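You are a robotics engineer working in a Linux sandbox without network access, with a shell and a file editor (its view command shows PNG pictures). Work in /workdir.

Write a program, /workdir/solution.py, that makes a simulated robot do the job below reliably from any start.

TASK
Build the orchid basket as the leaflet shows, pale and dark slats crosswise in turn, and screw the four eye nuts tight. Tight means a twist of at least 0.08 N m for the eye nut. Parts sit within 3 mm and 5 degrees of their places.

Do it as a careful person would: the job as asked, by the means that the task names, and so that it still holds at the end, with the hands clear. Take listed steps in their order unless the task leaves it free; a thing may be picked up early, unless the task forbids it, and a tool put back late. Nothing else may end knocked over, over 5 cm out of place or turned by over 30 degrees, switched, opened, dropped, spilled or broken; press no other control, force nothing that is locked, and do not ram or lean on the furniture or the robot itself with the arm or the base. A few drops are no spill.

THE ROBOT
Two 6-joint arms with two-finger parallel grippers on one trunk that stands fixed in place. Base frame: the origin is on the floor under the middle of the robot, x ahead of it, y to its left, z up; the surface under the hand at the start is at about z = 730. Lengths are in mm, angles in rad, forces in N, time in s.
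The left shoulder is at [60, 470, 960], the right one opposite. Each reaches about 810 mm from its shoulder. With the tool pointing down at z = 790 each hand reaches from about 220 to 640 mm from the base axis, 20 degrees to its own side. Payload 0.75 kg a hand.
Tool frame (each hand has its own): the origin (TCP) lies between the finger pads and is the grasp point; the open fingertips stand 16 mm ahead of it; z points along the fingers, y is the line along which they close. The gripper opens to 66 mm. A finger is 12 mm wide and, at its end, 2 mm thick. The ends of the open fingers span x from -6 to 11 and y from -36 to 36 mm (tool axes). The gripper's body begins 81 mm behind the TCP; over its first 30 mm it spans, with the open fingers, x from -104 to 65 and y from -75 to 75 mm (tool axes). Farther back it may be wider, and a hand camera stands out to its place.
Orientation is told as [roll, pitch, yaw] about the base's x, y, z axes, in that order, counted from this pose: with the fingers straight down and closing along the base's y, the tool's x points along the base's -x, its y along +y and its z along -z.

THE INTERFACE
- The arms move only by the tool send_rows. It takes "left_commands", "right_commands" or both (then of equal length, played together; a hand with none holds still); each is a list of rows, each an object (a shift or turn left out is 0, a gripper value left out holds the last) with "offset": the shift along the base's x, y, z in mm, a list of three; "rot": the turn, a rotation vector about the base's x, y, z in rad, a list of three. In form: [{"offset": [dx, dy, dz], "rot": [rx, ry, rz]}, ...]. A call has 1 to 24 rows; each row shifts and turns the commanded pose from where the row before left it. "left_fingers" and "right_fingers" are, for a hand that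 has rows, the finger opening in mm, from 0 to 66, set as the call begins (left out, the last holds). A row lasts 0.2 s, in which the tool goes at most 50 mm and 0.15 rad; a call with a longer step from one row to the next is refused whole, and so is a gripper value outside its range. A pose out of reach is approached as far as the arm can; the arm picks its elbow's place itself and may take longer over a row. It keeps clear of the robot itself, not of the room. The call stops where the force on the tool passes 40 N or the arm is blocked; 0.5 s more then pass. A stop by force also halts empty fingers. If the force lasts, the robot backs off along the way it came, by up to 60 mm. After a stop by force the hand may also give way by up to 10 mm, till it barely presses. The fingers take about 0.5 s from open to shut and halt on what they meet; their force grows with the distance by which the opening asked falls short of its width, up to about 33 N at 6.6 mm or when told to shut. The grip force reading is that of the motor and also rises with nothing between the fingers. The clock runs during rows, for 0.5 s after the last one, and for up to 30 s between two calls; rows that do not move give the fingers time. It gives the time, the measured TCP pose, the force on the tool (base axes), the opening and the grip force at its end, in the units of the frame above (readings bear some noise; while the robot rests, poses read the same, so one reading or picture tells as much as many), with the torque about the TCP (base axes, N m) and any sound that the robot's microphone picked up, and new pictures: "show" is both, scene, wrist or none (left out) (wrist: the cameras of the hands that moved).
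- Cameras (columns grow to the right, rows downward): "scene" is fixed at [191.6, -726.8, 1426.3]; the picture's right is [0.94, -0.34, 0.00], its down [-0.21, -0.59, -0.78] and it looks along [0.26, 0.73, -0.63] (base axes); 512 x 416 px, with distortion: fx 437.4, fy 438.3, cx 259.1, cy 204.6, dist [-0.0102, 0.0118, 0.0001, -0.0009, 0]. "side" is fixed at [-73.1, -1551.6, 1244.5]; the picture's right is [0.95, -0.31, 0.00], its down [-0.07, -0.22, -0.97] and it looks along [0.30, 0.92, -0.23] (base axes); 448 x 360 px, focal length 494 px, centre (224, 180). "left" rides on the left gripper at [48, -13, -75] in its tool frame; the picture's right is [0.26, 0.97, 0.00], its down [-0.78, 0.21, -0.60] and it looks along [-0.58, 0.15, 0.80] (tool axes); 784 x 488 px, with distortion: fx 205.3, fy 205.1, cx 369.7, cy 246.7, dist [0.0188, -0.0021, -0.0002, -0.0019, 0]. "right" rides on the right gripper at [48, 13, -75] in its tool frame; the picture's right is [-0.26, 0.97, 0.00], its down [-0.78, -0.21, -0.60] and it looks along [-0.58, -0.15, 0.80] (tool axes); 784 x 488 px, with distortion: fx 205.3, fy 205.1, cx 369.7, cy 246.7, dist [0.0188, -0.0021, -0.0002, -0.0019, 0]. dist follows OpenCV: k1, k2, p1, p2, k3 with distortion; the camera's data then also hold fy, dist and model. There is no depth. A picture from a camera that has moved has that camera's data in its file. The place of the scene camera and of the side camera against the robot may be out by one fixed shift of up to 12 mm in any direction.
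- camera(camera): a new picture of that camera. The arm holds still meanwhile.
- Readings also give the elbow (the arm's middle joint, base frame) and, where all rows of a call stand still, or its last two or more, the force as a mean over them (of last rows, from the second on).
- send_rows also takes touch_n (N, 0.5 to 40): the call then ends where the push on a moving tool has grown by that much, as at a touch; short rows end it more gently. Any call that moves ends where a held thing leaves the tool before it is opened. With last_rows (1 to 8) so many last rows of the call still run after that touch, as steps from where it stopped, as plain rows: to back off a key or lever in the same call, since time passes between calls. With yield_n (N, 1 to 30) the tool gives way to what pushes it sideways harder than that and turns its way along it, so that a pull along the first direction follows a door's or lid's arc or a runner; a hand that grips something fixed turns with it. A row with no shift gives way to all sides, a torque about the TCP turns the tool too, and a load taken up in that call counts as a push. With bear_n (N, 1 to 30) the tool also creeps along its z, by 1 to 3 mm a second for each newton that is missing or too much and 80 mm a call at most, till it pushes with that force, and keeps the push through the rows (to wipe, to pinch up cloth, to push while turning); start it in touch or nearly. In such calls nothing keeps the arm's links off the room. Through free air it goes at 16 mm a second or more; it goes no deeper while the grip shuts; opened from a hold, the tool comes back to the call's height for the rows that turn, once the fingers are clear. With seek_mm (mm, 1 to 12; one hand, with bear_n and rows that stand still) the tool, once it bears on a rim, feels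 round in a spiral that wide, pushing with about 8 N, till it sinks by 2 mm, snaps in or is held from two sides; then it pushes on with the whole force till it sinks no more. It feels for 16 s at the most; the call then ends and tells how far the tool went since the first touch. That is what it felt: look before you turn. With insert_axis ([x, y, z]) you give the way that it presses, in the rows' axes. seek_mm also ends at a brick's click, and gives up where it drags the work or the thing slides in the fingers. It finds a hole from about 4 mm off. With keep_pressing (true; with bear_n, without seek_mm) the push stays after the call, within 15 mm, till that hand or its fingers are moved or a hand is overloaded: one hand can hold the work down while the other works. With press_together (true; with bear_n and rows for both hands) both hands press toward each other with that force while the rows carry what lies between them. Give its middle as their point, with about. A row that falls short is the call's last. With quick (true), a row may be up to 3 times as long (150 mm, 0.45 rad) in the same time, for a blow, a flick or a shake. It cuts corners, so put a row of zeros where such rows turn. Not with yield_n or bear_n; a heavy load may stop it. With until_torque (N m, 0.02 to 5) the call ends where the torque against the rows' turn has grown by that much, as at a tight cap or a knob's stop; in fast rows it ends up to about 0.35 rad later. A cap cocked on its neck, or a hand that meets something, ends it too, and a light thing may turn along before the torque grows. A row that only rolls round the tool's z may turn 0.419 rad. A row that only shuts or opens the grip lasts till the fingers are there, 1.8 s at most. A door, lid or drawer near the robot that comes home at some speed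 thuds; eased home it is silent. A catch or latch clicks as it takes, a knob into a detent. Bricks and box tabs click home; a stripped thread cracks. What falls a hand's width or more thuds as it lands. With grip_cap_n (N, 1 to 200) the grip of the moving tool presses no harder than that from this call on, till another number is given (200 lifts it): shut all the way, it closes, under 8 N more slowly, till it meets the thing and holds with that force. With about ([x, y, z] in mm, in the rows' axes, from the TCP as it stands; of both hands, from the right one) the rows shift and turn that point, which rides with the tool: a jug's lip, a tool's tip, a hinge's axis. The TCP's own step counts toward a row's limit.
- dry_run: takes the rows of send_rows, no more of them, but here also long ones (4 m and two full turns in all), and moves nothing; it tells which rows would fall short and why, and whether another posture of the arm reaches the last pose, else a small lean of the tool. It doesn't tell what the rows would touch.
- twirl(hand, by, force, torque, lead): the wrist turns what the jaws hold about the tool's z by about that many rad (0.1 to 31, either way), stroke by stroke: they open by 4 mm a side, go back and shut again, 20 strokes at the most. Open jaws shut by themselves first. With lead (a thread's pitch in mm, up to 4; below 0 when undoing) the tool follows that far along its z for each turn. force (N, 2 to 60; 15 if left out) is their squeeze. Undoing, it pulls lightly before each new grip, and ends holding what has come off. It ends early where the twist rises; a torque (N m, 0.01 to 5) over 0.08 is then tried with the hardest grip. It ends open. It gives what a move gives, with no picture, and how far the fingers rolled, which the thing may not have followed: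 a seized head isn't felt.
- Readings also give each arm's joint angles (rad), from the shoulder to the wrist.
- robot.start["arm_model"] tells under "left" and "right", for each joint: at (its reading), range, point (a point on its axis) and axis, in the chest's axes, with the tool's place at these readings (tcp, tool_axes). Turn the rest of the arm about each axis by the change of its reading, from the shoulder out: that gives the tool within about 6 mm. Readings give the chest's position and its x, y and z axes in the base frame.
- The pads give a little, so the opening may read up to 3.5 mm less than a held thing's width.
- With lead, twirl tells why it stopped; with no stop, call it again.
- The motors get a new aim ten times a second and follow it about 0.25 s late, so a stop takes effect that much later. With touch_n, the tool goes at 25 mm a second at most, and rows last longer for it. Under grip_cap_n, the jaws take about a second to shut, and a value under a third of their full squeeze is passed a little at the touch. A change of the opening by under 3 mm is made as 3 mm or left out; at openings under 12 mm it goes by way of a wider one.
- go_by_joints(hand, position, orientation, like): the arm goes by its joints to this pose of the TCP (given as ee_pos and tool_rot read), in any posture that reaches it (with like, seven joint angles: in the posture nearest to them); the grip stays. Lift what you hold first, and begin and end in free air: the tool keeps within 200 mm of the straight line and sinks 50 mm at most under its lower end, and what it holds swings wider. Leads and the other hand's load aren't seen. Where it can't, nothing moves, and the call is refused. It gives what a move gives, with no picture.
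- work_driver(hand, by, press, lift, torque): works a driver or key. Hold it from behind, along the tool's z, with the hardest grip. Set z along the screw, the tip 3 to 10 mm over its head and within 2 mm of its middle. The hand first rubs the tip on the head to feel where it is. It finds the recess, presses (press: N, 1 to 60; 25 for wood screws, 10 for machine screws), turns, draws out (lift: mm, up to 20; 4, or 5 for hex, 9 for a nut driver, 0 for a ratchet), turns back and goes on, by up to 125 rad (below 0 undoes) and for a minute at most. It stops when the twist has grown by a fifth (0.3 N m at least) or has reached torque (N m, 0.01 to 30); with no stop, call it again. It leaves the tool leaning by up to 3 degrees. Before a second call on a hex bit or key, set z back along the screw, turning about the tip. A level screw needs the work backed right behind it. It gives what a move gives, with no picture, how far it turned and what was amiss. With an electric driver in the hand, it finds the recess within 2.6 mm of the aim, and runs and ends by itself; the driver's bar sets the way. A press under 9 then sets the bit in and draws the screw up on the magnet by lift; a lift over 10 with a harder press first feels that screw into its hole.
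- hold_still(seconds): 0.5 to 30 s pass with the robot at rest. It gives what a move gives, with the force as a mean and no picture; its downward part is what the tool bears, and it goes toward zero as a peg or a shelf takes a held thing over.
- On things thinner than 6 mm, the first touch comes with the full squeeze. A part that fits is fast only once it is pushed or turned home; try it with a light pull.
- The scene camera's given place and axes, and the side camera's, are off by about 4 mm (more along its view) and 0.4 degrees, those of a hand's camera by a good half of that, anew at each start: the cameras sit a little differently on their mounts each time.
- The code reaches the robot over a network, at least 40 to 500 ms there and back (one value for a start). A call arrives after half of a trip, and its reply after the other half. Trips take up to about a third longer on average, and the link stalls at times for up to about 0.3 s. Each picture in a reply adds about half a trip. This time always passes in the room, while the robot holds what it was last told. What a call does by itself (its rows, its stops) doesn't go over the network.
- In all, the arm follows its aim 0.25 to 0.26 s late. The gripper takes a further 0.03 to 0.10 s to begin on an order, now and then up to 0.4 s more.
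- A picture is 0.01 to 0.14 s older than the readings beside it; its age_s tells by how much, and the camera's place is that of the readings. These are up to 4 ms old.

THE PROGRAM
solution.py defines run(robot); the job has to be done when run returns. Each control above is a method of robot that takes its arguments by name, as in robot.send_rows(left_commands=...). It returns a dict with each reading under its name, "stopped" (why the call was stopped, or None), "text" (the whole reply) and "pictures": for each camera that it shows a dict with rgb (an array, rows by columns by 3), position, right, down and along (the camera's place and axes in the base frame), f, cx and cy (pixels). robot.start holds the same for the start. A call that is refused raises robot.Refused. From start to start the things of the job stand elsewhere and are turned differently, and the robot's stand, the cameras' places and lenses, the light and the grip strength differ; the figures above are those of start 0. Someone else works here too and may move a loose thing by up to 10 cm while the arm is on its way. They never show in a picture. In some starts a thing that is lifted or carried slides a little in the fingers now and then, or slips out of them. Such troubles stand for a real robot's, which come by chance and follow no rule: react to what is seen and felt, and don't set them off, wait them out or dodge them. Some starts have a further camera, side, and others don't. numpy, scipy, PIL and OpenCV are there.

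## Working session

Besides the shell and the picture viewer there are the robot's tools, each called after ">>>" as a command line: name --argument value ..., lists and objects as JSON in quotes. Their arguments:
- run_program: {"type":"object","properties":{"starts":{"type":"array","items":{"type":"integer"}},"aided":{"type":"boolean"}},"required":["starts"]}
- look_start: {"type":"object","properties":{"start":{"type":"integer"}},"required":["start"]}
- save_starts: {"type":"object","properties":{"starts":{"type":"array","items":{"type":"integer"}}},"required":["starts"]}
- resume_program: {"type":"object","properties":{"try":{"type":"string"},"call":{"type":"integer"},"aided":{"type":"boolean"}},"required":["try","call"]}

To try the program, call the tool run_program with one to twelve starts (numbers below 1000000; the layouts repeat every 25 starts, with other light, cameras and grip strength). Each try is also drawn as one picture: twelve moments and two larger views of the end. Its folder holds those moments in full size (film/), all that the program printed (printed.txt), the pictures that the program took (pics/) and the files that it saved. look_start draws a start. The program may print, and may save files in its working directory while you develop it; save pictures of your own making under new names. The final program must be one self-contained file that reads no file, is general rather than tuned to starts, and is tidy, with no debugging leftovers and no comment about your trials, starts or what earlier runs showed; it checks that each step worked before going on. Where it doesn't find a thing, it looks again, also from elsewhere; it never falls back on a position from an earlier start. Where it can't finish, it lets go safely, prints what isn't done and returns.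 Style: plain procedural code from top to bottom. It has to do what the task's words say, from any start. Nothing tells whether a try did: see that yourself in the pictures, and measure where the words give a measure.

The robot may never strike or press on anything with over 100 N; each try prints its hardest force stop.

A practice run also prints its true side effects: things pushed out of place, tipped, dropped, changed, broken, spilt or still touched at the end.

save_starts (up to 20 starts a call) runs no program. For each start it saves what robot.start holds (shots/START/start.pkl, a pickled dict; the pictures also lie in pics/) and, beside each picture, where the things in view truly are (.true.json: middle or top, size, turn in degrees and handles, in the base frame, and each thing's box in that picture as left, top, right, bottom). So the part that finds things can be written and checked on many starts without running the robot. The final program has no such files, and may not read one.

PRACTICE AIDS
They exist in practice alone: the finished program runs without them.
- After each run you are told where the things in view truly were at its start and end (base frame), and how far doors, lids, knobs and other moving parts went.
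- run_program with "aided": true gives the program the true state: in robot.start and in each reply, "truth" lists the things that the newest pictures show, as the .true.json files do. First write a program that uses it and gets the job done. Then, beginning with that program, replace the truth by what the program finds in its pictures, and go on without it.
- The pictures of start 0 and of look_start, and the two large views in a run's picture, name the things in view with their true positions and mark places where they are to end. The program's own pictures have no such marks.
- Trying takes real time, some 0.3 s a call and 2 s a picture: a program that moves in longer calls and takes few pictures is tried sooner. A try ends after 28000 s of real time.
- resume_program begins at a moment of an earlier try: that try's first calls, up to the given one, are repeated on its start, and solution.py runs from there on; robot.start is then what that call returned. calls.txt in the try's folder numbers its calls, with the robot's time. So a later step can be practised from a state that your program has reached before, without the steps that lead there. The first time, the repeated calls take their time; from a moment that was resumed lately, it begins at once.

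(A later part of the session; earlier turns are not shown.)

>>> run_program --starts '[40,41,42,43,44,45,46,47,48,49,50,51]'

```text
start 40: the program ran to its end; ended at 3362 s after 1432 calls; force stops 2, the hardest at 40 N; side effects: none; picture: runs/020_start40/film.png
truly, at the start (base frame, mm): basket base middle [543.0, 93.0, 798.0], turned 92.0 degrees; pale slat middle [570.0, 225.0, 746.0], turned 0.0 degrees; pale slat middle [570.0, -153.0, 746.0], turned 0.0 degrees; pale slat middle [481.0, 401.0, 746.0], turned 171.0 degrees; pale slat middle [422.0, 64.0, 746.0], turned -85.0 degrees; dark slat middle [608.0, -109.0, 746.0], turned 6.0 degrees; dark slat middle [570.0, 357.0, 746.0], turned 0.0 degrees; pale slat middle [385.0, -254.0, 746.0], turned 122.0 degrees; pale slat middle [570.0, 445.0, 746.0], turned 0.0 degrees; dark slat middle [348.0, 205.0, 746.0], turned 113.0 degrees; dark slat middle [570.0, 313.0, 746.0], turned 0.0 degrees; pale slat middle [570.0, -241.0, 746.0], turned 0.0 degrees; pale slat middle [570.0, 489.0, 746.0], turned 0.0 degrees; dark slat middle [570.0, 269.0, 746.0], turned 0.0 degrees; dark slat middle [570.0, -329.0, 746.0], turned 0.0 degrees; pale slat middle [570.0, -197.0, 746.0], turned 0.0 degrees
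truly, at the end (base frame, mm): basket base middle [403.0, 412.0, 798.0], turned 90.0 degrees; pale slat middle [402.0, 388.0, 760.0], turned 0.0 degrees; pale slat middle [403.0, 341.0, 788.0], turned 0.0 degrees; pale slat middle [403.0, 484.0, 760.0], turned 180.0 degrees; pale slat middle [403.0, 436.0, 760.0], turned 0.0 degrees; dark slat middle [331.0, 413.0, 830.0], turned -90.0 degrees; dark slat middle [474.0, 412.0, 802.0], turned -90.0 degrees; pale slat middle [403.0, 484.0, 844.0], turned 180.0 degrees; pale slat middle [403.0, 340.0, 760.0], turned 0.0 degrees; dark slat middle [331.0, 413.0, 774.0], turned 90.0 degrees; dark slat middle [331.0, 413.0, 802.0], turned 90.0 degrees; pale slat middle [402.0, 341.0, 816.0], turned 0.0 degrees; pale slat middle [403.0, 484.0, 788.0], turned 0.0 degrees; dark slat middle [474.0, 412.0, 774.0], turned -90.0 degrees; dark slat middle [475.0, 413.0, 830.0], turned -90.0 degrees; pale slat middle [403.0, 484.0, 816.0], turned 0.0 degrees
Not done 16 {3: np.float64(48.84999999999995), 1: np.float64(47.095999999999975), 0: np.float64(11.524000000000001)} [3, 1]

start 41: the program ran to its end; ended at 1062 s after 300 calls; force stops 0; side effects: none; picture: runs/020_start41/film.png
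truly, at the start (base frame, mm): basket base middle [490.0, 130.0, 798.0], turned -90.0 degrees; pale slat middle [411.0, 286.0, 746.0], turned 0.0 degrees; pale slat middle [520.0, -103.0, 746.0], turned 0.0 degrees; pale slat middle [520.0, 451.0, 746.0], turned 0.0 degrees; pale slat middle [357.0, 130.0, 746.0], turned -90.0 degrees; dark slat middle [520.0, -15.0, 746.0], turned 0.0 degrees; dark slat middle [520.0, 407.0, 746.0], turned 0.0 degrees; pale slat middle [346.0, -247.0, 746.0], turned 67.0 degrees; pale slat middle [520.0, 495.0, 746.0], turned 0.0 degrees; dark slat middle [313.0, 130.0, 746.0], turned -90.0 degrees; dark slat middle [520.0, 363.0, 746.0], turned 0.0 degrees; pale slat middle [520.0, -191.0, 746.0], turned 0.0 degrees; pale slat middle [520.0, 539.0, 746.0], turned 0.0 degrees; dark slat middle [520.0, 319.0, 746.0], turned 0.0 degrees; dark slat middle [520.0, -279.0, 746.0], turned 0.0 degrees; pale slat middle [520.0, -147.0, 746.0], turned 0.0 degrees
truly, at the end (base frame, mm): basket base middle [368.0, 208.0, 798.0], turned -90.0 degrees; pale slat middle [307.0, 398.0, 746.0], turned 45.0 degrees; pale slat middle [520.0, -103.0, 746.0], turned 0.0 degrees; pale slat middle [520.0, 451.0, 746.0], turned 0.0 degrees; pale slat middle [304.0, -3.0, 747.0], turned 178.0 degrees; dark slat middle [520.0, -15.0, 746.0], turned 0.0 degrees; dark slat middle [520.0, 407.0, 746.0], turned 0.0 degrees; pale slat middle [346.0, -247.0, 746.0], turned 67.0 degrees; pale slat middle [520.0, 495.0, 746.0], turned 0.0 degrees; dark slat middle [308.0, 457.0, 746.0], turned -134.0 degrees; dark slat middle [520.0, 363.0, 746.0], turned 0.0 degrees; pale slat middle [520.0, -191.0, 746.0], turned 0.0 degrees; pale slat middle [520.0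, 539.0, 746.0], turned 0.0 degrees; dark slat middle [520.0, 319.0, 746.0], turned 0.0 degrees; dark slat middle [520.0, -279.0, 746.0], turned 0.0 degrees; pale slat middle [520.0, -147.0, 746.0], turned 0.0 degrees
Not done 0 {} []

start 42: the program ran to its end; ended at 3928 s after 1975 calls; force stops 0; side effects: none; picture: runs/020_start42/film.png
truly, at the start (base frame, mm): basket base middle [440.0, 30.0, 798.0], turned -90.0 degrees; pale slat middle [470.0, 175.0, 746.0], turned 0.0 degrees; pale slat middle [470.0, -203.0, 746.0], turned 0.0 degrees; pale slat middle [470.0, 351.0, 746.0], turned 0.0 degrees; pale slat middle [314.0, -44.0, 746.0], turned 78.0 degrees; dark slat middle [470.0, -115.0, 746.0], turned 0.0 degrees; dark slat middle [470.0, 307.0, 746.0], turned 0.0 degrees; pale slat middle [470.0, -159.0, 746.0], turned 0.0 degrees; pale slat middle [470.0, 395.0, 746.0], turned 0.0 degrees; dark slat middle [263.0, 30.0, 746.0], turned -90.0 degrees; dark slat middle [470.0, 263.0, 746.0], turned 0.0 degrees; pale slat middle [470.0, -291.0, 746.0], turned 0.0 degrees; pale slat middle [470.0, 439.0, 746.0], turned 0.0 degrees; dark slat middle [470.0, 219.0, 746.0], turned 0.0 degrees; dark slat middle [470.0, -379.0, 746.0], turned 0.0 degrees; pale slat middle [470.0, -247.0, 746.0], turned 0.0 degrees
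truly, at the end (base frame, mm): basket base middle [362.0, 290.0, 798.0], turned -123.0 degrees; pale slat middle [349.0, 269.0, 760.0], turned 148.0 degrees; pale slat middle [401.0, 351.0, 816.0], turned -33.0 degrees; pale slat middle [400.0, 350.0, 760.0], turned -33.0 degrees; pale slat middle [374.0, 310.0, 760.0], turned 147.0 degrees; dark slat middle [301.0, 328.0, 830.0], turned -123.0 degrees; dark slat middle [422.0, 251.0, 802.0], turned -123.0 degrees; pale slat middle [323.0, 229.0, 788.0], turned -32.0 degrees; pale slat middle [323.0, 229.0, 760.0], turned -33.0 degrees; dark slat middle [301.0, 329.0, 774.0], turned -123.0 degrees; dark slat middle [301.0, 328.0, 802.0], turned -123.0 degrees; pale slat middle [400.0, 350.0, 844.0], turned -32.0 degrees; pale slat middle [401.0, 350.0, 788.0], turned -32.0 degrees; dark slat middle [422.0, 251.0, 774.0], turned -123.0 degrees; dark slat middle [423.0, 251.0, 830.0], turned -123.0 degrees; pale slat middle [323.0, 229.0, 816.0], turned -32.0 degrees
Done 16 {3: np.float64(47.68599999999998), 1: np.float64(46.86999999999999), 0: np.float64(46.693000000000005), 2: np.float64(46.91899999999999)} [3, 1, 0, 2]

start 43: the program ran to its end; ended at 4165 s after 1837 calls; force stops 0; side effects: basket nut on the floor; picture: runs/020_start43/film.png
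truly, at the start (base frame, mm): basket base middle [440.0, 80.0, 798.0], turned -90.0 degrees; pale slat middle [470.0, 225.0, 746.0], turned 0.0 degrees; pale slat middle [470.0, -153.0, 746.0], turned 0.0 degrees; pale slat middle [470.0, 401.0, 746.0], turned 0.0 degrees; pale slat middle [307.0, 80.0, 746.0], turned -90.0 degrees; dark slat middle [470.0, -65.0, 746.0], turned 0.0 degrees; dark slat middle [470.0, 357.0, 746.0], turned 0.0 degrees; pale slat middle [470.0, -109.0, 746.0], turned 0.0 degrees; pale slat middle [470.0, 445.0, 746.0], turned 0.0 degrees; dark slat middle [263.0, 80.0, 746.0], turned -90.0 degrees; dark slat middle [470.0, 313.0, 746.0], turned 0.0 degrees; pale slat middle [470.0, -241.0, 746.0], turned 0.0 degrees; pale slat middle [470.0, 489.0, 746.0], turned 0.0 degrees; dark slat middle [470.0, 269.0, 746.0], turned 0.0 degrees; dark slat middle [470.0, -329.0, 746.0], turned 0.0 degrees; pale slat middle [470.0, -197.0, 746.0], turned 0.0 degrees
truly, at the end (base frame, mm): basket base middle [317.0, 295.0, 798.0], turned -88.0 degrees; pale slat middle [320.0, 223.0, 760.0], turned 2.0 degrees; pale slat middle [315.0, 367.0, 816.0], turned 2.0 degrees; pale slat middle [318.0, 271.0, 760.0], turned 2.0 degrees; pale slat middle [316.0, 319.0, 760.0], turned 2.0 degrees; dark slat middle [246.0, 292.0, 830.0], turned -88.0 degrees; dark slat middle [389.0, 298.0, 802.0], turned -88.0 degrees; pale slat middle [320.0, 223.0, 788.0], turned 2.0 degrees; pale slat middle [314.0, 367.0, 760.0], turned 2.0 degrees; dark slat middle [245.0, 292.0, 774.0], turned -88.0 degrees; dark slat middle [245.0, 292.0, 802.0], turned -88.0 degrees; pale slat middle [315.0, 367.0, 844.0], turned 2.0 degrees; pale slat middle [314.0, 367.0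, 788.0], turned 2.0 degrees; dark slat middle [389.0, 298.0, 774.0], turned 92.0 degrees; dark slat middle [389.0, 298.0, 830.0], turned -88.0 degrees; pale slat middle [320.0, 223.0, 816.0], turned 2.0 degrees
Not done 16 {3: np.float64(47.756), 1: np.float64(46.98899999999999), 2: np.float64(46.90599999999997)} [3, 1, 2]

start 44: the program ran to its end; ended at 2249 s after 1242 calls; force stops 0; side effects: none; picture: runs/020_start44/film.png
truly, at the start (base frame, mm): basket base middle [490.0, 30.0, 798.0], turned -90.0 degrees; pale slat middle [454.0, 152.0, 746.0], turned -7.0 degrees; pale slat middle [520.0, -203.0, 746.0], turned 0.0 degrees; pale slat middle [520.0, 351.0, 746.0], turned 0.0 degrees; pale slat middle [357.0, 30.0, 746.0], turned -90.0 degrees; dark slat middle [520.0, -115.0, 746.0], turned 0.0 degrees; dark slat middle [520.0, 307.0, 746.0], turned 0.0 degrees; pale slat middle [520.0, -159.0, 746.0], turned 0.0 degrees; pale slat middle [520.0, 395.0, 746.0], turned 0.0 degrees; dark slat middle [313.0, 30.0, 746.0], turned -90.0 degrees; dark slat middle [520.0, 263.0, 746.0], turned 0.0 degrees; pale slat middle [520.0, -291.0, 746.0], turned 0.0 degrees; pale slat middle [520.0, 439.0, 746.0], turned 0.0 degrees; dark slat middle [520.0, 219.0, 746.0], turned 0.0 degrees; dark slat middle [520.0, -379.0, 746.0], turned 0.0 degrees; pale slat middle [520.0, -247.0, 746.0], turned 0.0 degrees
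truly, at the end (base frame, mm): basket base middle [410.0, 159.0, 798.0], turned -64.0 degrees; pale slat middle [441.0, 94.0, 760.0], turned 26.0 degrees; pale slat middle [379.0, 223.0, 816.0], turned 26.0 degrees; pale slat middle [420.0, 137.0, 760.0], turned 26.0 degrees; pale slat middle [399.0, 180.0, 760.0], turned 26.0 degrees; dark slat middle [346.0, 127.0, 830.0], turned -64.0 degrees; dark slat middle [474.0, 191.0, 802.0], turned -64.0 degrees; pale slat middle [441.0, 94.0, 788.0], turned 26.0 degrees; pale slat middle [378.0, 223.0, 760.0], turned 26.0 degrees; dark slat middle [345.0, 128.0, 774.0], turned -64.0 degrees; dark slat middle [345.0, 127.0, 802.0], turned -64.0 degrees; pale slat middle [377.0, 224.0, 844.0], turned 26.0 degrees; pale slat middle [378.0, 223.0, 788.0], turned 26.0 degrees; dark slat middle [474.0, 191.0, 774.0], turned -64.0 degrees; dark slat middle [474.0, 191.0, 830.0], turned -64.0 degrees; pale slat middle [441.0, 94.0, 816.0], turned 26.0 degrees
Done 16 {3: np.float64(46.48899999999999), 0: np.float64(0.466), 1: np.float64(0.28300000000000003), 2: np.float64(46.38399999999997)} [3, 0, 1, 2]

start 45: the program ran to its end; ended at 839 s after 265 calls; force stops 0; side effects: none; picture: runs/020_start45/film.png
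truly, at the start (base frame, mm): basket base middle [490.0, 30.0, 798.0], turned -90.0 degrees; pale slat middle [520.0, 175.0, 746.0], turned 0.0 degrees; pale slat middle [493.0, -203.0, 746.0], turned -177.0 degrees; pale slat middle [520.0, 351.0, 746.0], turned 0.0 degrees; pale slat middle [357.0, 30.0, 746.0], turned -90.0 degrees; dark slat middle [443.0, -87.0, 746.0], turned -178.0 degrees; dark slat middle [520.0, 307.0, 746.0], turned 0.0 degrees; pale slat middle [520.0, -159.0, 746.0], turned 0.0 degrees; pale slat middle [520.0, 395.0, 746.0], turned 0.0 degrees; dark slat middle [313.0, 30.0, 746.0], turned -90.0 degrees; dark slat middle [520.0, 263.0, 746.0], turned 0.0 degrees; pale slat middle [520.0, -291.0, 746.0], turned 0.0 degrees; pale slat middle [520.0, 439.0, 746.0], turned 0.0 degrees; dark slat middle [609.0, 59.0, 746.0], turned -91.0 degrees; dark slat middle [520.0, -379.0, 746.0], turned 0.0 degrees; pale slat middle [520.0, -247.0, 746.0], turned 0.0 degrees
truly, at the end (base frame, mm): basket base middle [451.0, 114.0, 807.0], turned -93.0 degrees; pale slat middle [525.0, 177.0, 746.0], turned -3.0 degrees; pale slat middle [493.0, -203.0, 746.0], turned -177.0 degrees; pale slat middle [566.0, 350.0, 746.0], turned 0.0 degrees; pale slat middle [358.0, 30.0, 746.0], turned -90.0 degrees; dark slat middle [443.0, -87.0, 746.0], turned -178.0 degrees; dark slat middle [572.0, 306.0, 746.0], turned 0.0 degrees; pale slat middle [520.0, -159.0, 746.0], turned 0.0 degrees; pale slat middle [566.0, 395.0, 746.0], turned 0.0 degrees; dark slat middle [314.0, 30.0, 746.0], turned -90.0 degrees; dark slat middle [521.0, 263.0, 746.0], turned 0.0 degrees; pale slat middle [520.0, -291.0, 746.0], turned 0.0 degrees; pale slat middle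 [566.0, 437.0, 746.0], turned 0.0 degrees; dark slat middle [610.0, 59.0, 746.0], turned -91.0 degrees; dark slat middle [520.0, -379.0, 746.0], turned 0.0 degrees; pale slat middle [520.0, -247.0, 746.0], turned 0.0 degrees
Not done 0 {} []

start 46: the program ran to its end; ended at 2439 s after 1201 calls; force stops 0; side effects: none; picture: runs/020_start46/film.png
truly, at the start (base frame, mm): basket base middle [540.0, 30.0, 798.0], turned -90.0 degrees; pale slat middle [525.0, 175.0, 746.0], turned 5.0 degrees; pale slat middle [570.0, -203.0, 746.0], turned 0.0 degrees; pale slat middle [570.0, 351.0, 746.0], turned 0.0 degrees; pale slat middle [407.0, 30.0, 746.0], turned -90.0 degrees; dark slat middle [570.0, -115.0, 746.0], turned 0.0 degrees; dark slat middle [570.0, 307.0, 746.0], turned 0.0 degrees; pale slat middle [570.0, -159.0, 746.0], turned 0.0 degrees; pale slat middle [570.0, 395.0, 746.0], turned 0.0 degrees; dark slat middle [354.0, 183.0, 746.0], turned -89.0 degrees; dark slat middle [597.0, 257.0, 746.0], turned 5.0 degrees; pale slat middle [570.0, -291.0, 746.0], turned 0.0 degrees; pale slat middle [570.0, 439.0, 746.0], turned 0.0 degrees; dark slat middle [570.0, 219.0, 746.0], turned 0.0 degrees; dark slat middle [570.0, -379.0, 746.0], turned 0.0 degrees; pale slat middle [570.0, -247.0, 746.0], turned 0.0 degrees
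truly, at the end (base frame, mm): basket base middle [403.0, 382.0, 798.0], turned -91.0 degrees; pale slat middle [403.0, 357.0, 760.0], turned -1.0 degrees; pale slat middle [405.0, 453.0, 816.0], turned -1.0 degrees; pale slat middle [405.0, 453.0, 760.0], turned -1.0 degrees; pale slat middle [404.0, 405.0, 760.0], turned -1.0 degrees; dark slat middle [332.0, 383.0, 830.0], turned -91.0 degrees; dark slat middle [475.0, 380.0, 802.0], turned -91.0 degrees; pale slat middle [403.0, 309.0, 788.0], turned -1.0 degrees; pale slat middle [402.0, 309.0, 760.0], turned -1.0 degrees; dark slat middle [331.0, 382.0, 774.0], turned -91.0 degrees; dark slat middle [475.0, 380.0, 774.0], turned -91.0 degrees; pale slat middle [405.0, 453.0, 844.0], turned -1.0 degrees; pale slat middle [404.0, 453.0, 788.0], turned -1.0 degrees; dark slat middle [332.0, 383.0, 802.0], turned -91.0 degrees; dark slat middle [476.0, 380.0, 830.0], turned -91.0 degrees; pale slat middle [403.0, 309.0, 816.0], turned -1.0 degrees
Not done 16 {3: np.float64(47.14999999999997), 1: np.float64(5.284)} [3]

start 47: the program ran to its end; ended at 1008 s after 343 calls; force stops 0; side effects: none; picture: runs/020_start47/film.png
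truly, at the start (base frame, mm): basket base middle [540.0, 80.0, 798.0], turned -90.0 degrees; pale slat middle [570.0, 225.0, 746.0], turned 0.0 degrees; pale slat middle [570.0, -153.0, 746.0], turned 0.0 degrees; pale slat middle [570.0, 401.0, 746.0], turned 0.0 degrees; pale slat middle [407.0, 80.0, 746.0], turned -90.0 degrees; dark slat middle [462.0, -60.0, 746.0], turned 10.0 degrees; dark slat middle [570.0, 357.0, 746.0], turned 0.0 degrees; pale slat middle [570.0, -109.0, 746.0], turned 0.0 degrees; pale slat middle [570.0, 445.0, 746.0], turned 0.0 degrees; dark slat middle [363.0, 80.0, 746.0], turned -90.0 degrees; dark slat middle [570.0, 313.0, 746.0], turned 0.0 degrees; pale slat middle [570.0, -241.0, 746.0], turned 0.0 degrees; pale slat middle [570.0, 489.0, 746.0], turned 0.0 degrees; dark slat middle [570.0, 269.0, 746.0], turned 0.0 degrees; dark slat middle [570.0, -329.0, 746.0], turned 0.0 degrees; pale slat middle [570.0, -197.0, 746.0], turned 0.0 degrees
truly, at the end (base frame, mm): basket base middle [413.0, 278.0, 798.0], turned -88.0 degrees; pale slat middle [393.0, 453.0, 746.0], turned 45.0 degrees; pale slat middle [570.0, -153.0, 746.0], turned 0.0 degrees; pale slat middle [563.0, 421.0, 747.0], turned -2.0 degrees; pale slat middle [413.0, 302.0, 760.0], turned 2.0 degrees; dark slat middle [462.0, -60.0, 746.0], turned 10.0 degrees; dark slat middle [612.0, 358.0, 746.0], turned 0.0 degrees; pale slat middle [570.0, -109.0, 746.0], turned 0.0 degrees; pale slat middle [570.0, 445.0, 746.0], turned 0.0 degrees; dark slat middle [363.0, 80.0, 746.0], turned -90.0 degrees; dark slat middle [615.0, 313.0, 746.0], turned 0.0 degrees; pale slat middle [570.0, -241.0, 746.0], turned 0.0 degrees; pale slat middle [570.0, 489.0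, 746.0], turned 0.0 degrees; dark slat middle [614.0, 269.0, 746.0], turned 0.0 degrees; dark slat middle [570.0, -329.0, 746.0], turned 0.0 degrees; pale slat middle [570.0, -197.0, 746.0], turned 0.0 degrees
Not done 1 {} []

start 48: the program ran to its end; ended at 3645 s after 1770 calls; force stops 0; side effects: none; picture: runs/020_start48/film.png
truly, at the start (base frame, mm): basket base middle [490.0, 30.0, 798.0], turned -90.0 degrees; pale slat middle [520.0, 175.0, 746.0], turned 0.0 degrees; pale slat middle [520.0, -203.0, 746.0], turned 0.0 degrees; pale slat middle [520.0, 351.0, 746.0], turned 0.0 degrees; pale slat middle [384.0, -18.0, 746.0], turned -87.0 degrees; dark slat middle [520.0, -115.0, 746.0], turned 0.0 degrees; dark slat middle [520.0, 307.0, 746.0], turned 0.0 degrees; pale slat middle [520.0, -159.0, 746.0], turned 0.0 degrees; pale slat middle [545.0, 391.0, 746.0], turned 7.0 degrees; dark slat middle [313.0, 30.0, 746.0], turned -90.0 degrees; dark slat middle [520.0, 263.0, 746.0], turned 0.0 degrees; pale slat middle [520.0, -291.0, 746.0], turned 0.0 degrees; pale slat middle [478.0, 439.0, 746.0], turned 1.0 degrees; dark slat middle [520.0, 219.0, 746.0], turned 0.0 degrees; dark slat middle [520.0, -379.0, 746.0], turned 0.0 degrees; pale slat middle [387.0, -348.0, 746.0], turned 96.0 degrees
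truly, at the end (base frame, mm): basket base middle [341.0, 360.0, 798.0], turned -102.0 degrees; pale slat middle [336.0, 336.0, 760.0], turned -12.0 degrees; pale slat middle [358.0, 430.0, 816.0], turned -12.0 degrees; pale slat middle [357.0, 430.0, 760.0], turned -12.0 degrees; pale slat middle [346.0, 383.0, 760.0], turned -12.0 degrees; dark slat middle [272.0, 376.0, 830.0], turned -102.0 degrees; dark slat middle [412.0, 345.0, 802.0], turned -102.0 degrees; pale slat middle [326.0, 290.0, 788.0], turned -13.0 degrees; pale slat middle [326.0, 289.0, 760.0], turned -12.0 degrees; dark slat middle [271.0, 376.0, 774.0], turned -102.0 degrees; dark slat middle [272.0, 376.0, 802.0], turned 78.0 degrees; pale slat middle [326.0, 290.0, 816.0], turned -12.0 degrees; pale slat middle [357.0, 430.0, 788.0], turned -12.0 degrees; dark slat middle [411.0, 345.0, 774.0], turned -103.0 degrees; dark slat middle [412.0, 345.0, 830.0], turned -103.0 degrees; pale slat middle [327.0, 290.0, 844.0], turned 168.0 degrees
Not done 16 {3: np.float64(47.15399999999999), 1: np.float64(47.35399999999994), 2: np.float64(46.58199999999997)} [3, 1, 2]

start 49: the program ran to its end; ended at 2487 s after 1460 calls; force stops 0; side effects: none; picture: runs/020_start49/film.png
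truly, at the start (base frame, mm): basket base middle [490.0, 30.0, 798.0], turned -90.0 degrees; pale slat middle [520.0, 175.0, 746.0], turned 0.0 degrees; pale slat middle [520.0, -203.0, 746.0], turned 0.0 degrees; pale slat middle [520.0, 351.0, 746.0], turned 0.0 degrees; pale slat middle [357.0, 30.0, 746.0], turned -90.0 degrees; dark slat middle [467.0, -93.0, 746.0], turned -4.0 degrees; dark slat middle [520.0, 307.0, 746.0], turned 0.0 degrees; pale slat middle [520.0, -159.0, 746.0], turned 0.0 degrees; pale slat middle [520.0, 395.0, 746.0], turned 0.0 degrees; dark slat middle [301.0, 92.0, 746.0], turned -84.0 degrees; dark slat middle [520.0, 263.0, 746.0], turned 0.0 degrees; pale slat middle [520.0, -291.0, 746.0], turned 0.0 degrees; pale slat middle [520.0, 439.0, 746.0], turned 0.0 degrees; dark slat middle [520.0, 219.0, 746.0], turned 0.0 degrees; dark slat middle [520.0, -379.0, 746.0], turned 0.0 degrees; pale slat middle [520.0, -247.0, 746.0], turned 0.0 degrees
truly, at the end (base frame, mm): basket base middle [357.0, 314.0, 798.0], turned -95.0 degrees; pale slat middle [355.0, 290.0, 760.0], turned -4.0 degrees; pale slat middle [363.0, 386.0, 816.0], turned -5.0 degrees; pale slat middle [362.0, 386.0, 760.0], turned -4.0 degrees; pale slat middle [359.0, 338.0, 760.0], turned -4.0 degrees; dark slat middle [285.0, 320.0, 830.0], turned -95.0 degrees; dark slat middle [429.0, 308.0, 802.0], turned -95.0 degrees; pale slat middle [351.0, 243.0, 788.0], turned -4.0 degrees; pale slat middle [352.0, 242.0, 760.0], turned -4.0 degrees; dark slat middle [285.0, 320.0, 774.0], turned -95.0 degrees; dark slat middle [285.0, 320.0, 802.0], turned -95.0 degrees; pale slat middle [363.0, 386.0, 844.0], turned -5.0 degrees; pale slat middle [363.0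, 386.0, 788.0], turned -5.0 degrees; dark slat middle [429.0, 309.0, 774.0], turned 86.0 degrees; dark slat middle [429.0, 309.0, 830.0], turned -95.0 degrees; pale slat middle [351.0, 242.0, 816.0], turned -4.0 degrees
Done 16 {3: np.float64(46.69499999999997), 1: np.float64(47.31199999999996), 2: np.float64(46.87200000000001), 0: np.float64(46.866)} [3, 1, 2, 0]

start 50: the program ran to its end; ended at 3658 s after 1864 calls; force stops 0; side effects: none; picture: runs/020_start50/film.png
truly, at the start (base frame, mm): basket base middle [490.0, 30.0, 798.0], turned -90.0 degrees; pale slat middle [435.0, 176.0, 746.0], turned 179.0 degrees; pale slat middle [391.0, -237.0, 746.0], turned 99.0 degrees; pale slat middle [520.0, 351.0, 746.0], turned 0.0 degrees; pale slat middle [357.0, 30.0, 746.0], turned -90.0 degrees; dark slat middle [520.0, -115.0, 746.0], turned 0.0 degrees; dark slat middle [520.0, 307.0, 746.0], turned 0.0 degrees; pale slat middle [520.0, -159.0, 746.0], turned 0.0 degrees; pale slat middle [520.0, 395.0, 746.0], turned 0.0 degrees; dark slat middle [313.0, 30.0, 746.0], turned -90.0 degrees; dark slat middle [520.0, 263.0, 746.0], turned 0.0 degrees; pale slat middle [520.0, -291.0, 746.0], turned 0.0 degrees; pale slat middle [428.0, 434.0, 746.0], turned -6.0 degrees; dark slat middle [520.0, 219.0, 746.0], turned 0.0 degrees; dark slat middle [520.0, -379.0, 746.0], turned 0.0 degrees; pale slat middle [520.0, -247.0, 746.0], turned 0.0 degrees
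truly, at the end (base frame, mm): basket base middle [318.0, 374.0, 798.0], turned -82.0 degrees; pale slat middle [322.0, 350.0, 760.0], turned -172.0 degrees; pale slat middle [308.0, 445.0, 816.0], turned -172.0 degrees; pale slat middle [308.0, 445.0, 760.0], turned 8.0 degrees; pale slat middle [314.0, 397.0, 760.0], turned 8.0 degrees; dark slat middle [246.0, 364.0, 830.0], turned -82.0 degrees; dark slat middle [389.0, 384.0, 802.0], turned -82.0 degrees; pale slat middle [327.0, 303.0, 788.0], turned 8.0 degrees; pale slat middle [327.0, 302.0, 760.0], turned 8.0 degrees; dark slat middle [246.0, 364.0, 774.0], turned -82.0 degrees; dark slat middle [246.0, 364.0, 802.0], turned 98.0 degrees; pale slat middle [308.0, 445.0, 844.0], turned 8.0 degrees; pale slat middle [308.0, 445.0, 788.0], turned 8.0 degrees; dark slat middle [389.0, 384.0, 774.0], turned -82.0 degrees; dark slat middle [389.0, 384.0, 830.0], turned -82.0 degrees; pale slat middle [327.0, 302.0, 816.0], turned 8.0 degrees
Done 16 {3: np.float64(46.83999999999998), 1: np.float64(47.05399999999998), 2: np.float64(46.939), 0: np.float64(48.47399999999999)} [3, 1, 2, 0]

start 51: the program ran to its end; ended at 3755 s after 1760 calls; force stops 0; side effects: none; picture: runs/020_start51/film.png
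truly, at the start (base frame, mm): basket base middle [540.0, 80.0, 798.0], turned -90.0 degrees; pale slat middle [570.0, 225.0, 746.0], turned 0.0 degrees; pale slat middle [570.0, -153.0, 746.0], turned 0.0 degrees; pale slat middle [570.0, 401.0, 746.0], turned 0.0 degrees; pale slat middle [419.0, 124.0, 746.0], turned -98.0 degrees; dark slat middle [570.0, -65.0, 746.0], turned 0.0 degrees; dark slat middle [570.0, 357.0, 746.0], turned 0.0 degrees; pale slat middle [570.0, -109.0, 746.0], turned 0.0 degrees; pale slat middle [570.0, 445.0, 746.0], turned 0.0 degrees; dark slat middle [349.0, -40.0, 746.0], turned 94.0 degrees; dark slat middle [570.0, 313.0, 746.0], turned 0.0 degrees; pale slat middle [570.0, -241.0, 746.0], turned 0.0 degrees; pale slat middle [570.0, 489.0, 746.0], turned 0.0 degrees; dark slat middle [561.0, 195.0, 746.0], turned 179.0 degrees; dark slat middle [570.0, -329.0, 746.0], turned 0.0 degrees; pale slat middle [570.0, -197.0, 746.0], turned 0.0 degrees
truly, at the end (base frame, mm): basket base middle [411.0, 416.0, 798.0], turned -99.0 degrees; pale slat middle [423.0, 487.0, 788.0], turned -9.0 degrees; pale slat middle [424.0, 487.0, 816.0], turned -9.0 degrees; pale slat middle [407.0, 392.0, 760.0], turned -10.0 degrees; pale slat middle [415.0, 440.0, 760.0], turned -9.0 degrees; dark slat middle [341.0, 428.0, 830.0], turned -100.0 degrees; dark slat middle [482.0, 404.0, 774.0], turned -100.0 degrees; pale slat middle [399.0, 345.0, 788.0], turned -10.0 degrees; pale slat middle [424.0, 487.0, 760.0], turned -9.0 degrees; dark slat middle [341.0, 428.0, 774.0], turned 80.0 degrees; dark slat middle [482.0, 405.0, 802.0], turned 80.0 degrees; pale slat middle [424.0, 487.0, 844.0], turned -9.0 degrees; pale slat middle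 [399.0, 345.0, 760.0], turned -10.0 degrees; dark slat middle [341.0, 428.0, 802.0], turned 80.0 degrees; dark slat middle [483.0, 405.0, 830.0], turned -100.0 degrees; pale slat middle [400.0, 345.0, 816.0], turned -9.0 degrees
Done 16 {3: np.float64(47.35099999999997), 1: np.float64(46.527999999999984), 0: np.float64(47.17099999999998), 2: np.float64(46.883999999999986)} [3, 1, 0, 2]
```

```bash
cd /workdir; for s in 40 41 42 43 44 45 46 47 48 49 50 51; do echo "=== $s"; grep -n -E "TROUBLE|MISS|STOP|SOUND|no way|refused" runs/020_start$s/log.txt | cut -c1-170; done
```

```text
=== 40
968:STOP 693 stopped in row 1 (left hand): the force on the tool passed its limit at 40 N (the readings are from after the stop); the commanded pose is now the measured o
991:TROUBLE a nut is not on its rod 710
1037:TROUBLE a nut is not on its rod 734
1091:TROUBLE the fingers have missed a nut 771
1143:TROUBLE the fingers have missed a nut 802
1195:TROUBLE the fingers have missed a nut 833
1254:STOP 880 stopped in row 1 (left hand): the force on the tool passed its limit at 40 N (the readings are from after the stop); the commanded pose is now the measured 
1256:TROUBLE the fingers have missed a nut 880
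1389:STOP 1017 stopped in row 7 (left hand): the torque grew by the amount asked; the commanded pose is now the measured one
1391:STOP 1018 stopped in row 3 (left hand): the torque grew by the amount asked; the commanded pose is now the measured one
1566:STOP 1216 stopped in row 7 (left hand): the torque grew by the amount asked; the commanded pose is now the measured one
1568:STOP 1217 stopped in row 3 (left hand): the torque grew by the amount asked; the commanded pose is now the measured one
1625:TROUBLE the fingers have missed a nut 1262
1659:TROUBLE the base is not to be seen 1287
1717:TROUBLE the fingers have missed a nut 1329
1719:STOP 1334 stopped in row 5 (left hand): the held thing left the tool; the commanded pose is now the measured one
1720:TROUBLE the hand met something 1334
1768:TROUBLE the fingers have missed a nut 1361
1802:TROUBLE the base is not to be seen 1386
1834:TROUBLE the base is not to be seen 1408
1866:TROUBLE the base is not to be seen 1430
=== 41
163:STOP 92 stopped in row 5 (left hand): the held thing left the tool; the commanded pose is now the measured one
164:TROUBLE the hand met something 92
229:STOP 126 stopped in row 5 (left hand): the held thing left the tool; the commanded pose is now the measured one
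230:TROUBLE the hand met something 126
290:TROUBLE a part is not where it was 154
350:TROUBLE a part is not where it was 182
410:TROUBLE a part is not where it was 210
470:TROUBLE a part is not where it was 238
530:TROUBLE a part is not where it was 266
590:TROUBLE a part is not where it was 294
=== 42
142:TROUBLE a part is not where it was 66
496:STOP 328 stopped in row 5 (left hand): the held thing left the tool; the commanded pose is now the measured one
497:TROUBLE the hand met something 328
684:STOP 454 stopped in row 4 (left hand): the held thing left the tool; the commanded pose is now the measured one
685:TROUBLE the hand met something 454
856:STOP 564 stopped in row 5 (left hand): the held thing left the tool; the commanded pose is now the measured one
857:TROUBLE the hand met something 564
1219:MISS nut
1232:MISS nut
1247:MISS nut
1260:MISS nut
1262:TROUBLE a nut does not go on 870
1432:STOP 1052 stopped in row 7 (left hand): the torque grew by the amount asked; the commanded pose is now the measured one
1442:TROUBLE a part is not where it was 1060
1490:STOP 1090 stopped in row 3 (left hand): the torque grew by the amount asked; the commanded pose is now the measured one
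1492:STOP 1091 stopped in row 3 (left hand): the torque grew by the amount asked; the commanded pose is now the measured one
1541:MISS nut
1555:MISS nut
1568:MISS nut
1581:MISS nut
1583:TROUBLE a nut does not go on 1159
1755:STOP 1347 stopped in row 7 (left hand): the torque grew by the amount asked; the commanded pose is now the measured one
1826:MISS nut
1832:TROUBLE a nut has slid in the fingers 1408
1899:MISS nut
1905:TROUBLE a nut has slid in the fingers 1465
2145:STOP 1709 stopped in row 2 (left hand): the held thing left the tool; the commanded pose is now the measured one
2146:TROUBLE the hand met something 1709
2191:STOP 1742 stopped in row 5 (left hand): the held thing left the tool; the commanded pose is now the measured one
2192:TROUBLE the hand met something 1742
2287:MISS nut
2301:MISS nut
=== 43
317:MISS 2
324:TROUBLE a slat has slid in the fingers 211
392:STOP 250 stopped in row 5 (left hand): the held thing left the tool; the commanded pose is now the measured one
393:TROUBLE the hand met something 250
458:STOP 283 stopped in row 5 (left hand): the held thing left the tool; the commanded pose is now the measured one
459:TROUBLE the hand met something 283
538:MISS 2
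545:TROUBLE a slat has slid in the fingers 327
628:MISS 2
644:MISS 2
651:TROUBLE a slat has slid in the fingers 387
733:MISS 2
848:MISS 5
911:TROUBLE a part is not where it was 559
1157:STOP 728 stopped in row 5 (right hand): the held thing left the tool; the commanded pose is now the measured one
1158:TROUBLE the hand met something 728
1536:MISS nut
1551:MISS nut
1564:MISS nut
1577:MISS nut
1579:TROUBLE a nut does not go on 1032
2178:TROUBLE a nut is not on its rod 1678
2212:TROUBLE the base is not to be seen 1703
2247:TROUBLE a part is missing 1725
2279:TROUBLE the base is not to be seen 1747
2311:TROUBLE the base is not to be seen 1769
2343:TROUBLE the base is not to be seen 1791
2375:TROUBLE the base is not to be seen 1813
2410:TROUBLE a part is missing 1835
=== 44
1014:STOP 755 stopped in row 4 (left hand): the torque grew by the amount asked; the commanded pose is now the measured one
1016:STOP 756 stopped in row 3 (left hand): the torque grew by the amount asked; the commanded pose is now the measured one
1189:STOP 951 stopped in row 7 (left hand): the torque grew by the amount asked; the commanded pose is now the measured one
1203:TROUBLE a part is not where it was 963
1251:STOP 996 stopped in row 3 (left hand): the torque grew by the amount asked; the commanded pose is now the measured one
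1253:STOP 997 stopped in row 3 (left hand): the torque grew by the amount asked; the commanded pose is now the measured one
1267:STOP 1007 stopped in row 2 (left hand): the torque grew by the amount asked; the commanded pose is now the measured one
1275:TROUBLE a part is not where it was 1013
1322:STOP 1046 stopped in row 3 (left hand): the torque grew by the amount asked; the commanded pose is now the measured one
1324:STOP 1047 stopped in row 3 (left hand): the torque grew by the amount asked; the commanded pose is now the measured one
1494:STOP 1233 stopped in row 4 (left hand): the torque grew by the amount asked; the commanded pose is now the measured one
=== 45
197:STOP 105 stopped in row 10 (left hand): the held thing left the tool; the commanded pose is now the measured one
198:TROUBLE the hand met something 105
232:TROUBLE the base is not to be seen 131
264:TROUBLE the base is not to be seen 153
296:TROUBLE the base is not to be seen 175
328:TROUBLE the base is not to be seen 197
360:TROUBLE the base is not to be seen 219
392:TROUBLE the base is not to be seen 241
424:TROUBLE the base is not to be seen 263
=== 46
158:TROUBLE a part is not where it was 79
278:MISS 0
290:MISS 0
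301:MISS 0
343:MISS 1
1189:STOP 900 stopped in row 4 (left hand): the held thing left the tool; the commanded pose is now the measured one
1190:TROUBLE the hand met something 900
1238:TROUBLE a part is not where it was 931
1347:TROUBLE a nut is not on its rod 1016
1392:TROUBLE a nut is not on its rod 1040
1437:TROUBLE a nut is not on its rod 1066
1483:TROUBLE a nut is not on its rod 1092
1529:TROUBLE a nut is not on its rod 1118
1576:TROUBLE a nut is not on its rod 1144
1621:TROUBLE a nut is not on its rod 1170
1668:TROUBLE a nut is not on its rod 1196
=== 47
223:MISS 0
252:STOP 156 stopped in row 5 (left hand): the held thing left the tool; the commanded pose is now the measured one
253:TROUBLE the hand met something 156
313:TROUBLE something has been moved 182
373:TROUBLE something has been moved 208
433:TROUBLE something has been moved 234
493:TROUBLE something has been moved 260
553:TROUBLE something has been moved 286
613:TROUBLE something has been moved 312
673:TROUBLE something has been moved 338
=== 48
212:MISS 0
235:TROUBLE a part is not where it was 144
772:MISS 12
1027:MISS nut
1041:MISS nut
1054:MISS nut
1067:MISS nut
1069:TROUBLE a nut does not go on 729
1138:MISS nut
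1151:MISS nut
1164:MISS nut
1180:MISS nut
1182:TROUBLE a nut does not go on 810
1251:MISS nut
1264:MISS nut
1277:MISS nut
1292:MISS nut
1294:TROUBLE a nut does not go on 889
1362:MISS nut
1375:MISS nut
1388:MISS nut
1402:MISS nut
1404:TROUBLE a nut does not go on 964
1514:MISS nut
1528:MISS nut
1646:STOP 1205 stopped in row 4 (left hand): the torque grew by the amount asked; the commanded pose is now the measured one
1648:STOP 1206 stopped in row 3 (left hand): the torque grew by the amount asked; the commanded pose is now the measured one
1988:STOP 1578 stopped in row 7 (left hand): the torque grew by the amount asked; the commanded pose is now the measured one
2000:TROUBLE a part lies otherwise than it did 1583
2042:TROUBLE a part lies otherwise than it did 1609
2084:TROUBLE a part lies otherwise than it did 1635
2126:TROUBLE a part lies otherwise than it did 1661
2168:TROUBLE a part lies otherwise than it did 1687
2210:TROUBLE a part lies otherwise than it did 1713
2252:TROUBLE a part lies otherwise than it did 1739
2294:TROUBLE a part lies otherwise than it did 1765
=== 49
95:TROUBLE a part is not where it was 40
287:MISS 0
329:MISS 1
1135:STOP 846 stopped in row 5 (left hand): the torque grew by the amount asked; the commanded pose is now the measured one
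1137:STOP 847 stopped in row 3 (left hand): the torque grew by the amount asked; the commanded pose is now the measured one
1327:STOP 1048 stopped in row 6 (left hand): the torque grew by the amount asked; the commanded pose is now the measured one
1507:STOP 1251 stopped in row 5 (left hand): the torque grew by the amount asked; the commanded pose is now the measured one
1510:STOP 1253 stopped in row 7 (left hand): the torque grew by the amount asked; the commanded pose is now the measured one
1512:STOP 1254 stopped in row 3 (left hand): the torque grew by the amount asked; the commanded pose is now the measured one
1687:STOP 1451 stopped in row 7 (left hand): the torque grew by the amount asked; the commanded pose is now the measured one
1689:STOP 1452 stopped in row 3 (left hand): the torque grew by the amount asked; the commanded pose is now the measured one
=== 50
439:TROUBLE a part is not where it was 293
1017:TROUBLE the fingers have missed a nut 716
1161:STOP 873 stopped in row 6 (left hand): the torque grew by the amount asked; the commanded pose is now the measured one
1210:MISS nut
1225:MISS nut
1238:MISS nut
1251:MISS nut
1253:TROUBLE a nut does not go on 942
1318:MISS nut
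1331:MISS nut
1346:MISS nut
1359:MISS nut
1361:TROUBLE a nut does not go on 1017
1428:MISS nut
1442:MISS nut
1455:MISS nut
1468:MISS nut
1470:TROUBLE a nut does not go on 1094
1574:TROUBLE a nut is not on its rod 1200
1681:TROUBLE a nut is not on its rod 1295
1729:STOP 1326 stopped in row 6 (left hand): the torque grew by the amount asked; the commanded pose is now the measured one
1731:STOP 1327 stopped in row 3 (left hand): the torque grew by the amount asked; the commanded pose is now the measured one
2010:TROUBLE the fingers have missed a nut 1615
2044:TROUBLE the base is not to be seen 1640
2076:TROUBLE the base is not to be seen 1662
2108:TROUBLE the base is not to be seen 1684
2140:TROUBLE the base is not to be seen 1706
2172:TROUBLE the base is not to be seen 1728
2295:STOP 1855 stopped in row 4 (left hand): the torque grew by the amount asked; the commanded pose is now the measured one
2297:STOP 1856 stopped in row 3 (left hand): the torque grew by the amount asked; the commanded pose is now the measured one
=== 51
145:TROUBLE a part is not where it was 69
307:STOP 173 stopped in row 5 (left hand): the held thing left the tool; the commanded pose is now the measured one
308:TROUBLE the hand met something 173
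472:STOP 277 stopped in row 4 (left hand): the held thing left the tool; the commanded pose is now the measured one
473:TROUBLE the hand met something 277
867:STOP 559 stopped in row 5 (left hand): the held thing left the tool; the commanded pose is now the measured one
868:TROUBLE the hand met something 559
1323:STOP 947 stopped in row 7 (left hand): the torque grew by the amount asked; the commanded pose is now the measured one
1475:STOP 1120 stopped in row 7 (left hand): the torque grew by the amount asked; the commanded pose is now the measured one
1477:STOP 1121 stopped in row 3 (left hand): the torque grew by the amount asked; the commanded pose is now the measured one
1514:STOP 1151 stopped in row 5 (left hand): the held thing left the tool; the commanded pose is now the measured one
1515:TROUBLE the hand met something 1151
1564:TROUBLE a part is not where it was 1182
1667:MISS nut
1680:MISS nut
1693:MISS nut
1708:MISS nut
1710:TROUBLE a nut does not go on 1289
1764:STOP 1331 stopped in row 5 (left hand): the held thing left the tool; the commanded pose is now the measured one
1765:TROUBLE the hand met something 1331
1871:TROUBLE a nut is not on its rod 1429
1998:STOP 1560 stopped in row 7 (left hand): the torque grew by the amount asked; the commanded pose is now the measured one
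2000:STOP 1561 stopped in row 3 (left hand): the torque grew by the amount asked; the commanded pose is now the measured one
2172:STOP 1751 stopped in row 7 (left hand): the torque grew by the amount asked; the commanded pose is now the measured one
2174:STOP 1752 stopped in row 3 (left hand): the torque grew by the amount asked; the commanded pose is now the measured one
```

```bash
cd /workdir; sed -n 995,1070p runs/020_start48/log.txt | cut -c1-220
```

```text
  go left [330.81 204.18 802.83] [-0.74  0.79  1.38 -0.07  1.61 -0.07] [-0.06 -0.5   0.84]
== put [376.2  199.51 739.  ] 2.09
  go left [372.15 197.17 818.78] [-1.13  0.57  1.93  1.12  1.07 -2.36] [-1.39 -0.37  1.33]
[v169 call 679 t=1182 cpu=69]
held nut [  0.     1.56   0.11 -54.29  14.63  13.27] 0.84 (array([  5.4, -10.2,  -7.3]), array([ 0.17, -0.07,  0.27]), 27.0, 33.5)
  settle [-0.35  0.58 -1.89] [ 0.55  4.76 -1.52 -2.85 -0.58 -7.94]
down [-0.72  2.68 -0.58 -3.37 -1.33  2.43] (array([-4.5,  7.6, 13.1]), array([-0.05,  0.2 , -0.01]), 27.0, 33.1)
  go left [370.78 199.46 817.16] [-1.13  0.57  1.94  1.12  1.07 -2.36] [-1.37 -0.69  1.11]
[v170 call 684 t=1189 cpu=69]
sight nut [373.45 201.68 739.33] [  3.26   1.3    0.33  11.13   1.6  101.07] 0.83
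== pick left nut [373.45 201.68 739.33] lean 0.0 [ 0.  0. 31.]
  go left [373.71 201.91 820.33] [-0.71  0.42  1.82  0.01  0.86  0.3 ] [ 3.26 -2.54  5.28]
[v171 call 686 t=1200 cpu=69]
sight nut [374.5  201.94 738.99] [ -0.4   -1.01  -0.33 -12.46   0.59  46.82] 0.9
  settle [-0.69  0.43 -1.57] [ 0.3   3.81  0.11 -1.69  0.87 -1.78]
  settle [0.09 0.15 0.21] [ 0.35  0.53 -1.87  0.25  3.7  -2.08]
[v172 call 691 t=1204 cpu=70]
sight nut [374.8 202.1 739. ] [-0.06 -0.33  0.01 -0.28 -0.78  3.21] 0.92
closed [0.01 0.26 0.  ] [ 0.29 -0.54  0.91 -2.37  1.74  2.13] (array([-1.4,  2.3,  6.5]), array([-0.12, -0.02,  0.06]), 5.3, 33.1)
  go left [374.75 202.09 820.  ] [-0.72  0.43  1.82  0.02  0.86  0.23] [-0.62 -1.28  1.18]
== start nut 3
  go left [427.97 308.23 913.49] [-0.42  0.23  1.76  0.02  1.11 -2.59] [-0.51  1.28  4.16]
[v173 call 696 t=1218 cpu=70]
held nut [ -0.04  -0.11   0.44  29.33  11.4  -34.49] 0.89 (array([ 5.9, -2.6, -2.5]), array([ 0.02, -0.02,  0.  ]), 5.3, 33.2)
sight base [361.19 368.26 738.23] [ 0.23  0.11 -0.28  0.53 -0.73 -2.09] 0.79
  settle [ 0.46  0.   -0.68] [-0.85  1.29  0.61  2.63 -3.13  2.76]
  settle [ 0.13 -0.06 -0.95] [ 0.32  3.11 -1.18 -0.4  -0.24  3.95]
lag 2.3120926145170415 [ 0.8 -0.1 13.5]
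[v174 call 702 t=1224 cpu=71]
held nut [  0.09  -0.09   0.71  27.3   -1.34 -37.23] 0.89 (array([ 0.8, -0.1, 13.5]), array([ 0.07,  0.39, -0.02]), 5.3, 33.3)
sight base [361.82 368.02 738.43] [ 0.25  0.62  0.2  -2.38  0.27  2.42] 0.82
nut gap [ 0.42 -0.14 -0.43] [-0.03 -0.02  1.  ]
MISS nut
  go left [436.51 298.19 912.18] [-0.44  0.27  1.71  0.03  1.12 -2.6 ] [-0.39  0.28 -2.97]
  go left [428.97 307.99 912.6 ] [-0.42  0.24  1.76  0.02  1.11 -2.59] [1.62 0.13 1.3 ]
[v175 call 704 t=1228 cpu=71]
held nut [  1.22  -0.08   0.82  34.88 -27.92 -14.42] 0.88 (array([11.1, -6.8, -2.2]), array([ 0.26,  0.22, -0.01]), 5.1, 33.1)
sight base [360.03 368.88 738.16] [-0.91 -1.76 -0.28  3.22 -2.04 -4.41] 0.79
  settle [ 0.34  0.22 -0.8 ] [ 0.73  2.52 -0.79  0.4  -0.55  1.41]
  settle [ 0.46 -0.13 -0.9 ] [ 0.79  4.22 -3.07 -1.33  1.07  2.88]
  settle [-0.17  0.27 -0.25] [-0.42 -2.39  4.63  1.78 -5.2   2.02]
lag 2.4085461339839185 [ 4.  -1.3 15.4]
[v176 call 712 t=1234 cpu=71]
held nut [ -0.36  -0.25   0.89  20.49  12.15 -36.71] 0.9 (array([ 4. , -1.3, 15.4]), array([0.04, 0.41, 0.03]), 5.1, 32.7)
sight base [359.55 369.39 738.21] [-0.52 -0.47  0.05 -1.93  0.5   2.21] 0.8
nut gap [ 0.12 -0.12 -0.4 ] [-0.02 -0.02  1.  ]
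MISS nut
  go left [433.89 299.49 912.01] [-0.44  0.26  1.73  0.02  1.11 -2.6 ] [-1.01 -0.37 -0.83]
  go left [426.79 309.11 912.41] [-0.42  0.23  1.77  0.02  1.11 -2.59] [1.14 0.42 2.08]
[v177 call 714 t=1239 cpu=71]
held nut [  1.     0.02   0.6   26.13 -17.14  -5.82] 0.88 (array([11.5, -5.6, -1.3]), array([0.23, 0.24, 0.01]), 5.1, 33.2)
sight base [357.65 370.3  738.18] [ -0.97  -1.87  -0.02   2.14  -0.54 -10.07] 0.81
  settle [-0.31  0.24 -0.47] [-1.19  2.6  -2.09  2.82  4.13 -0.72]
  settle [ 0.13  0.02 -0.06] [-1.28 -1.8   2.93  2.89 -4.56 -0.59]
lag 2.633145949279651 [-1.1  0.7 12.2]
[v178 call 720 t=1244 cpu=71]
held nut [  0.17  -0.22   0.82  25.3    4.24 -36.43] 0.9 (array([-1.1,  0.7, 12.2]), array([0.12, 0.3 , 0.04]), 5.3, 32.8)
sight base [356.73 370.94 737.83] [-0.66 -0.91 -0.35 -1.07 -0.07  3.51] 0.81
nut gap [ 0.18 -0.39  0.27] [-0.02 -0.02  1.  ]
MISS nut
  go left [430.3 300.7 912.5] [-0.44  0.25  1.74  0.02  1.11 -2.6 ] [ 0.42 -0.37 -1.76]
  go left [423.05 310.65 912.22] [-0.42  0.22  1.79  0.02  1.1  -2.58] [ 0.66 -0.78  0.43]
[v179 call 722 t=1248 cpu=72]
held nut [  1.39   0.22   0.18  25.96 -31.71 -15.68] 0.88 (array([ 9.2, -4.9, -2.9]), array([0.18, 0.17, 0.01]), 5.1, 32.5)
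sight base [354.97 371.83 738.12] [ -0.93  -1.74   0.29   0.68  -0.16 -10.62] 0.78
  settle [-0.58  0.69 -0.09] [-0.87 -2.42  4.    3.56 -1.85 -3.92]
  settle [-0.09 -0.08 -0.39] [-2.28  0.31  1.05  4.01 -1.55 -8.05]
lag 2.5748126202321373 [ 1.8 -0.7 13.1]
[v180 call 728 t=1253 cpu=72]
held nut [  0.02   0.03   0.35  16.59  -5.05 -51.09] 0.9 (array([ 1.8, -0.7, 13.1]), array([0.04, 0.35, 0.06]), 5.3, 33.2)
sight base [354.24 372.51 737.93] [-0.69 -0.72 -0.18 -1.2  -0.18  3.69] 0.78
nut gap [-0.06 -0.63  0.01] [-0.02 -0.01  1.  ]
MISS nut
  go left [426.96 301.17 912.79] [-0.44  0.24  1.76  0.03  1.11 -2.61] [ 0.33 -0.33 -1.29]
TROUBLE a nut does not go on 729
  go left [427.3  300.54 931.7 ] [-0.44  0.22  1.72  0.03  1.17 -2.61] [0.65 0.24 1.12]
```

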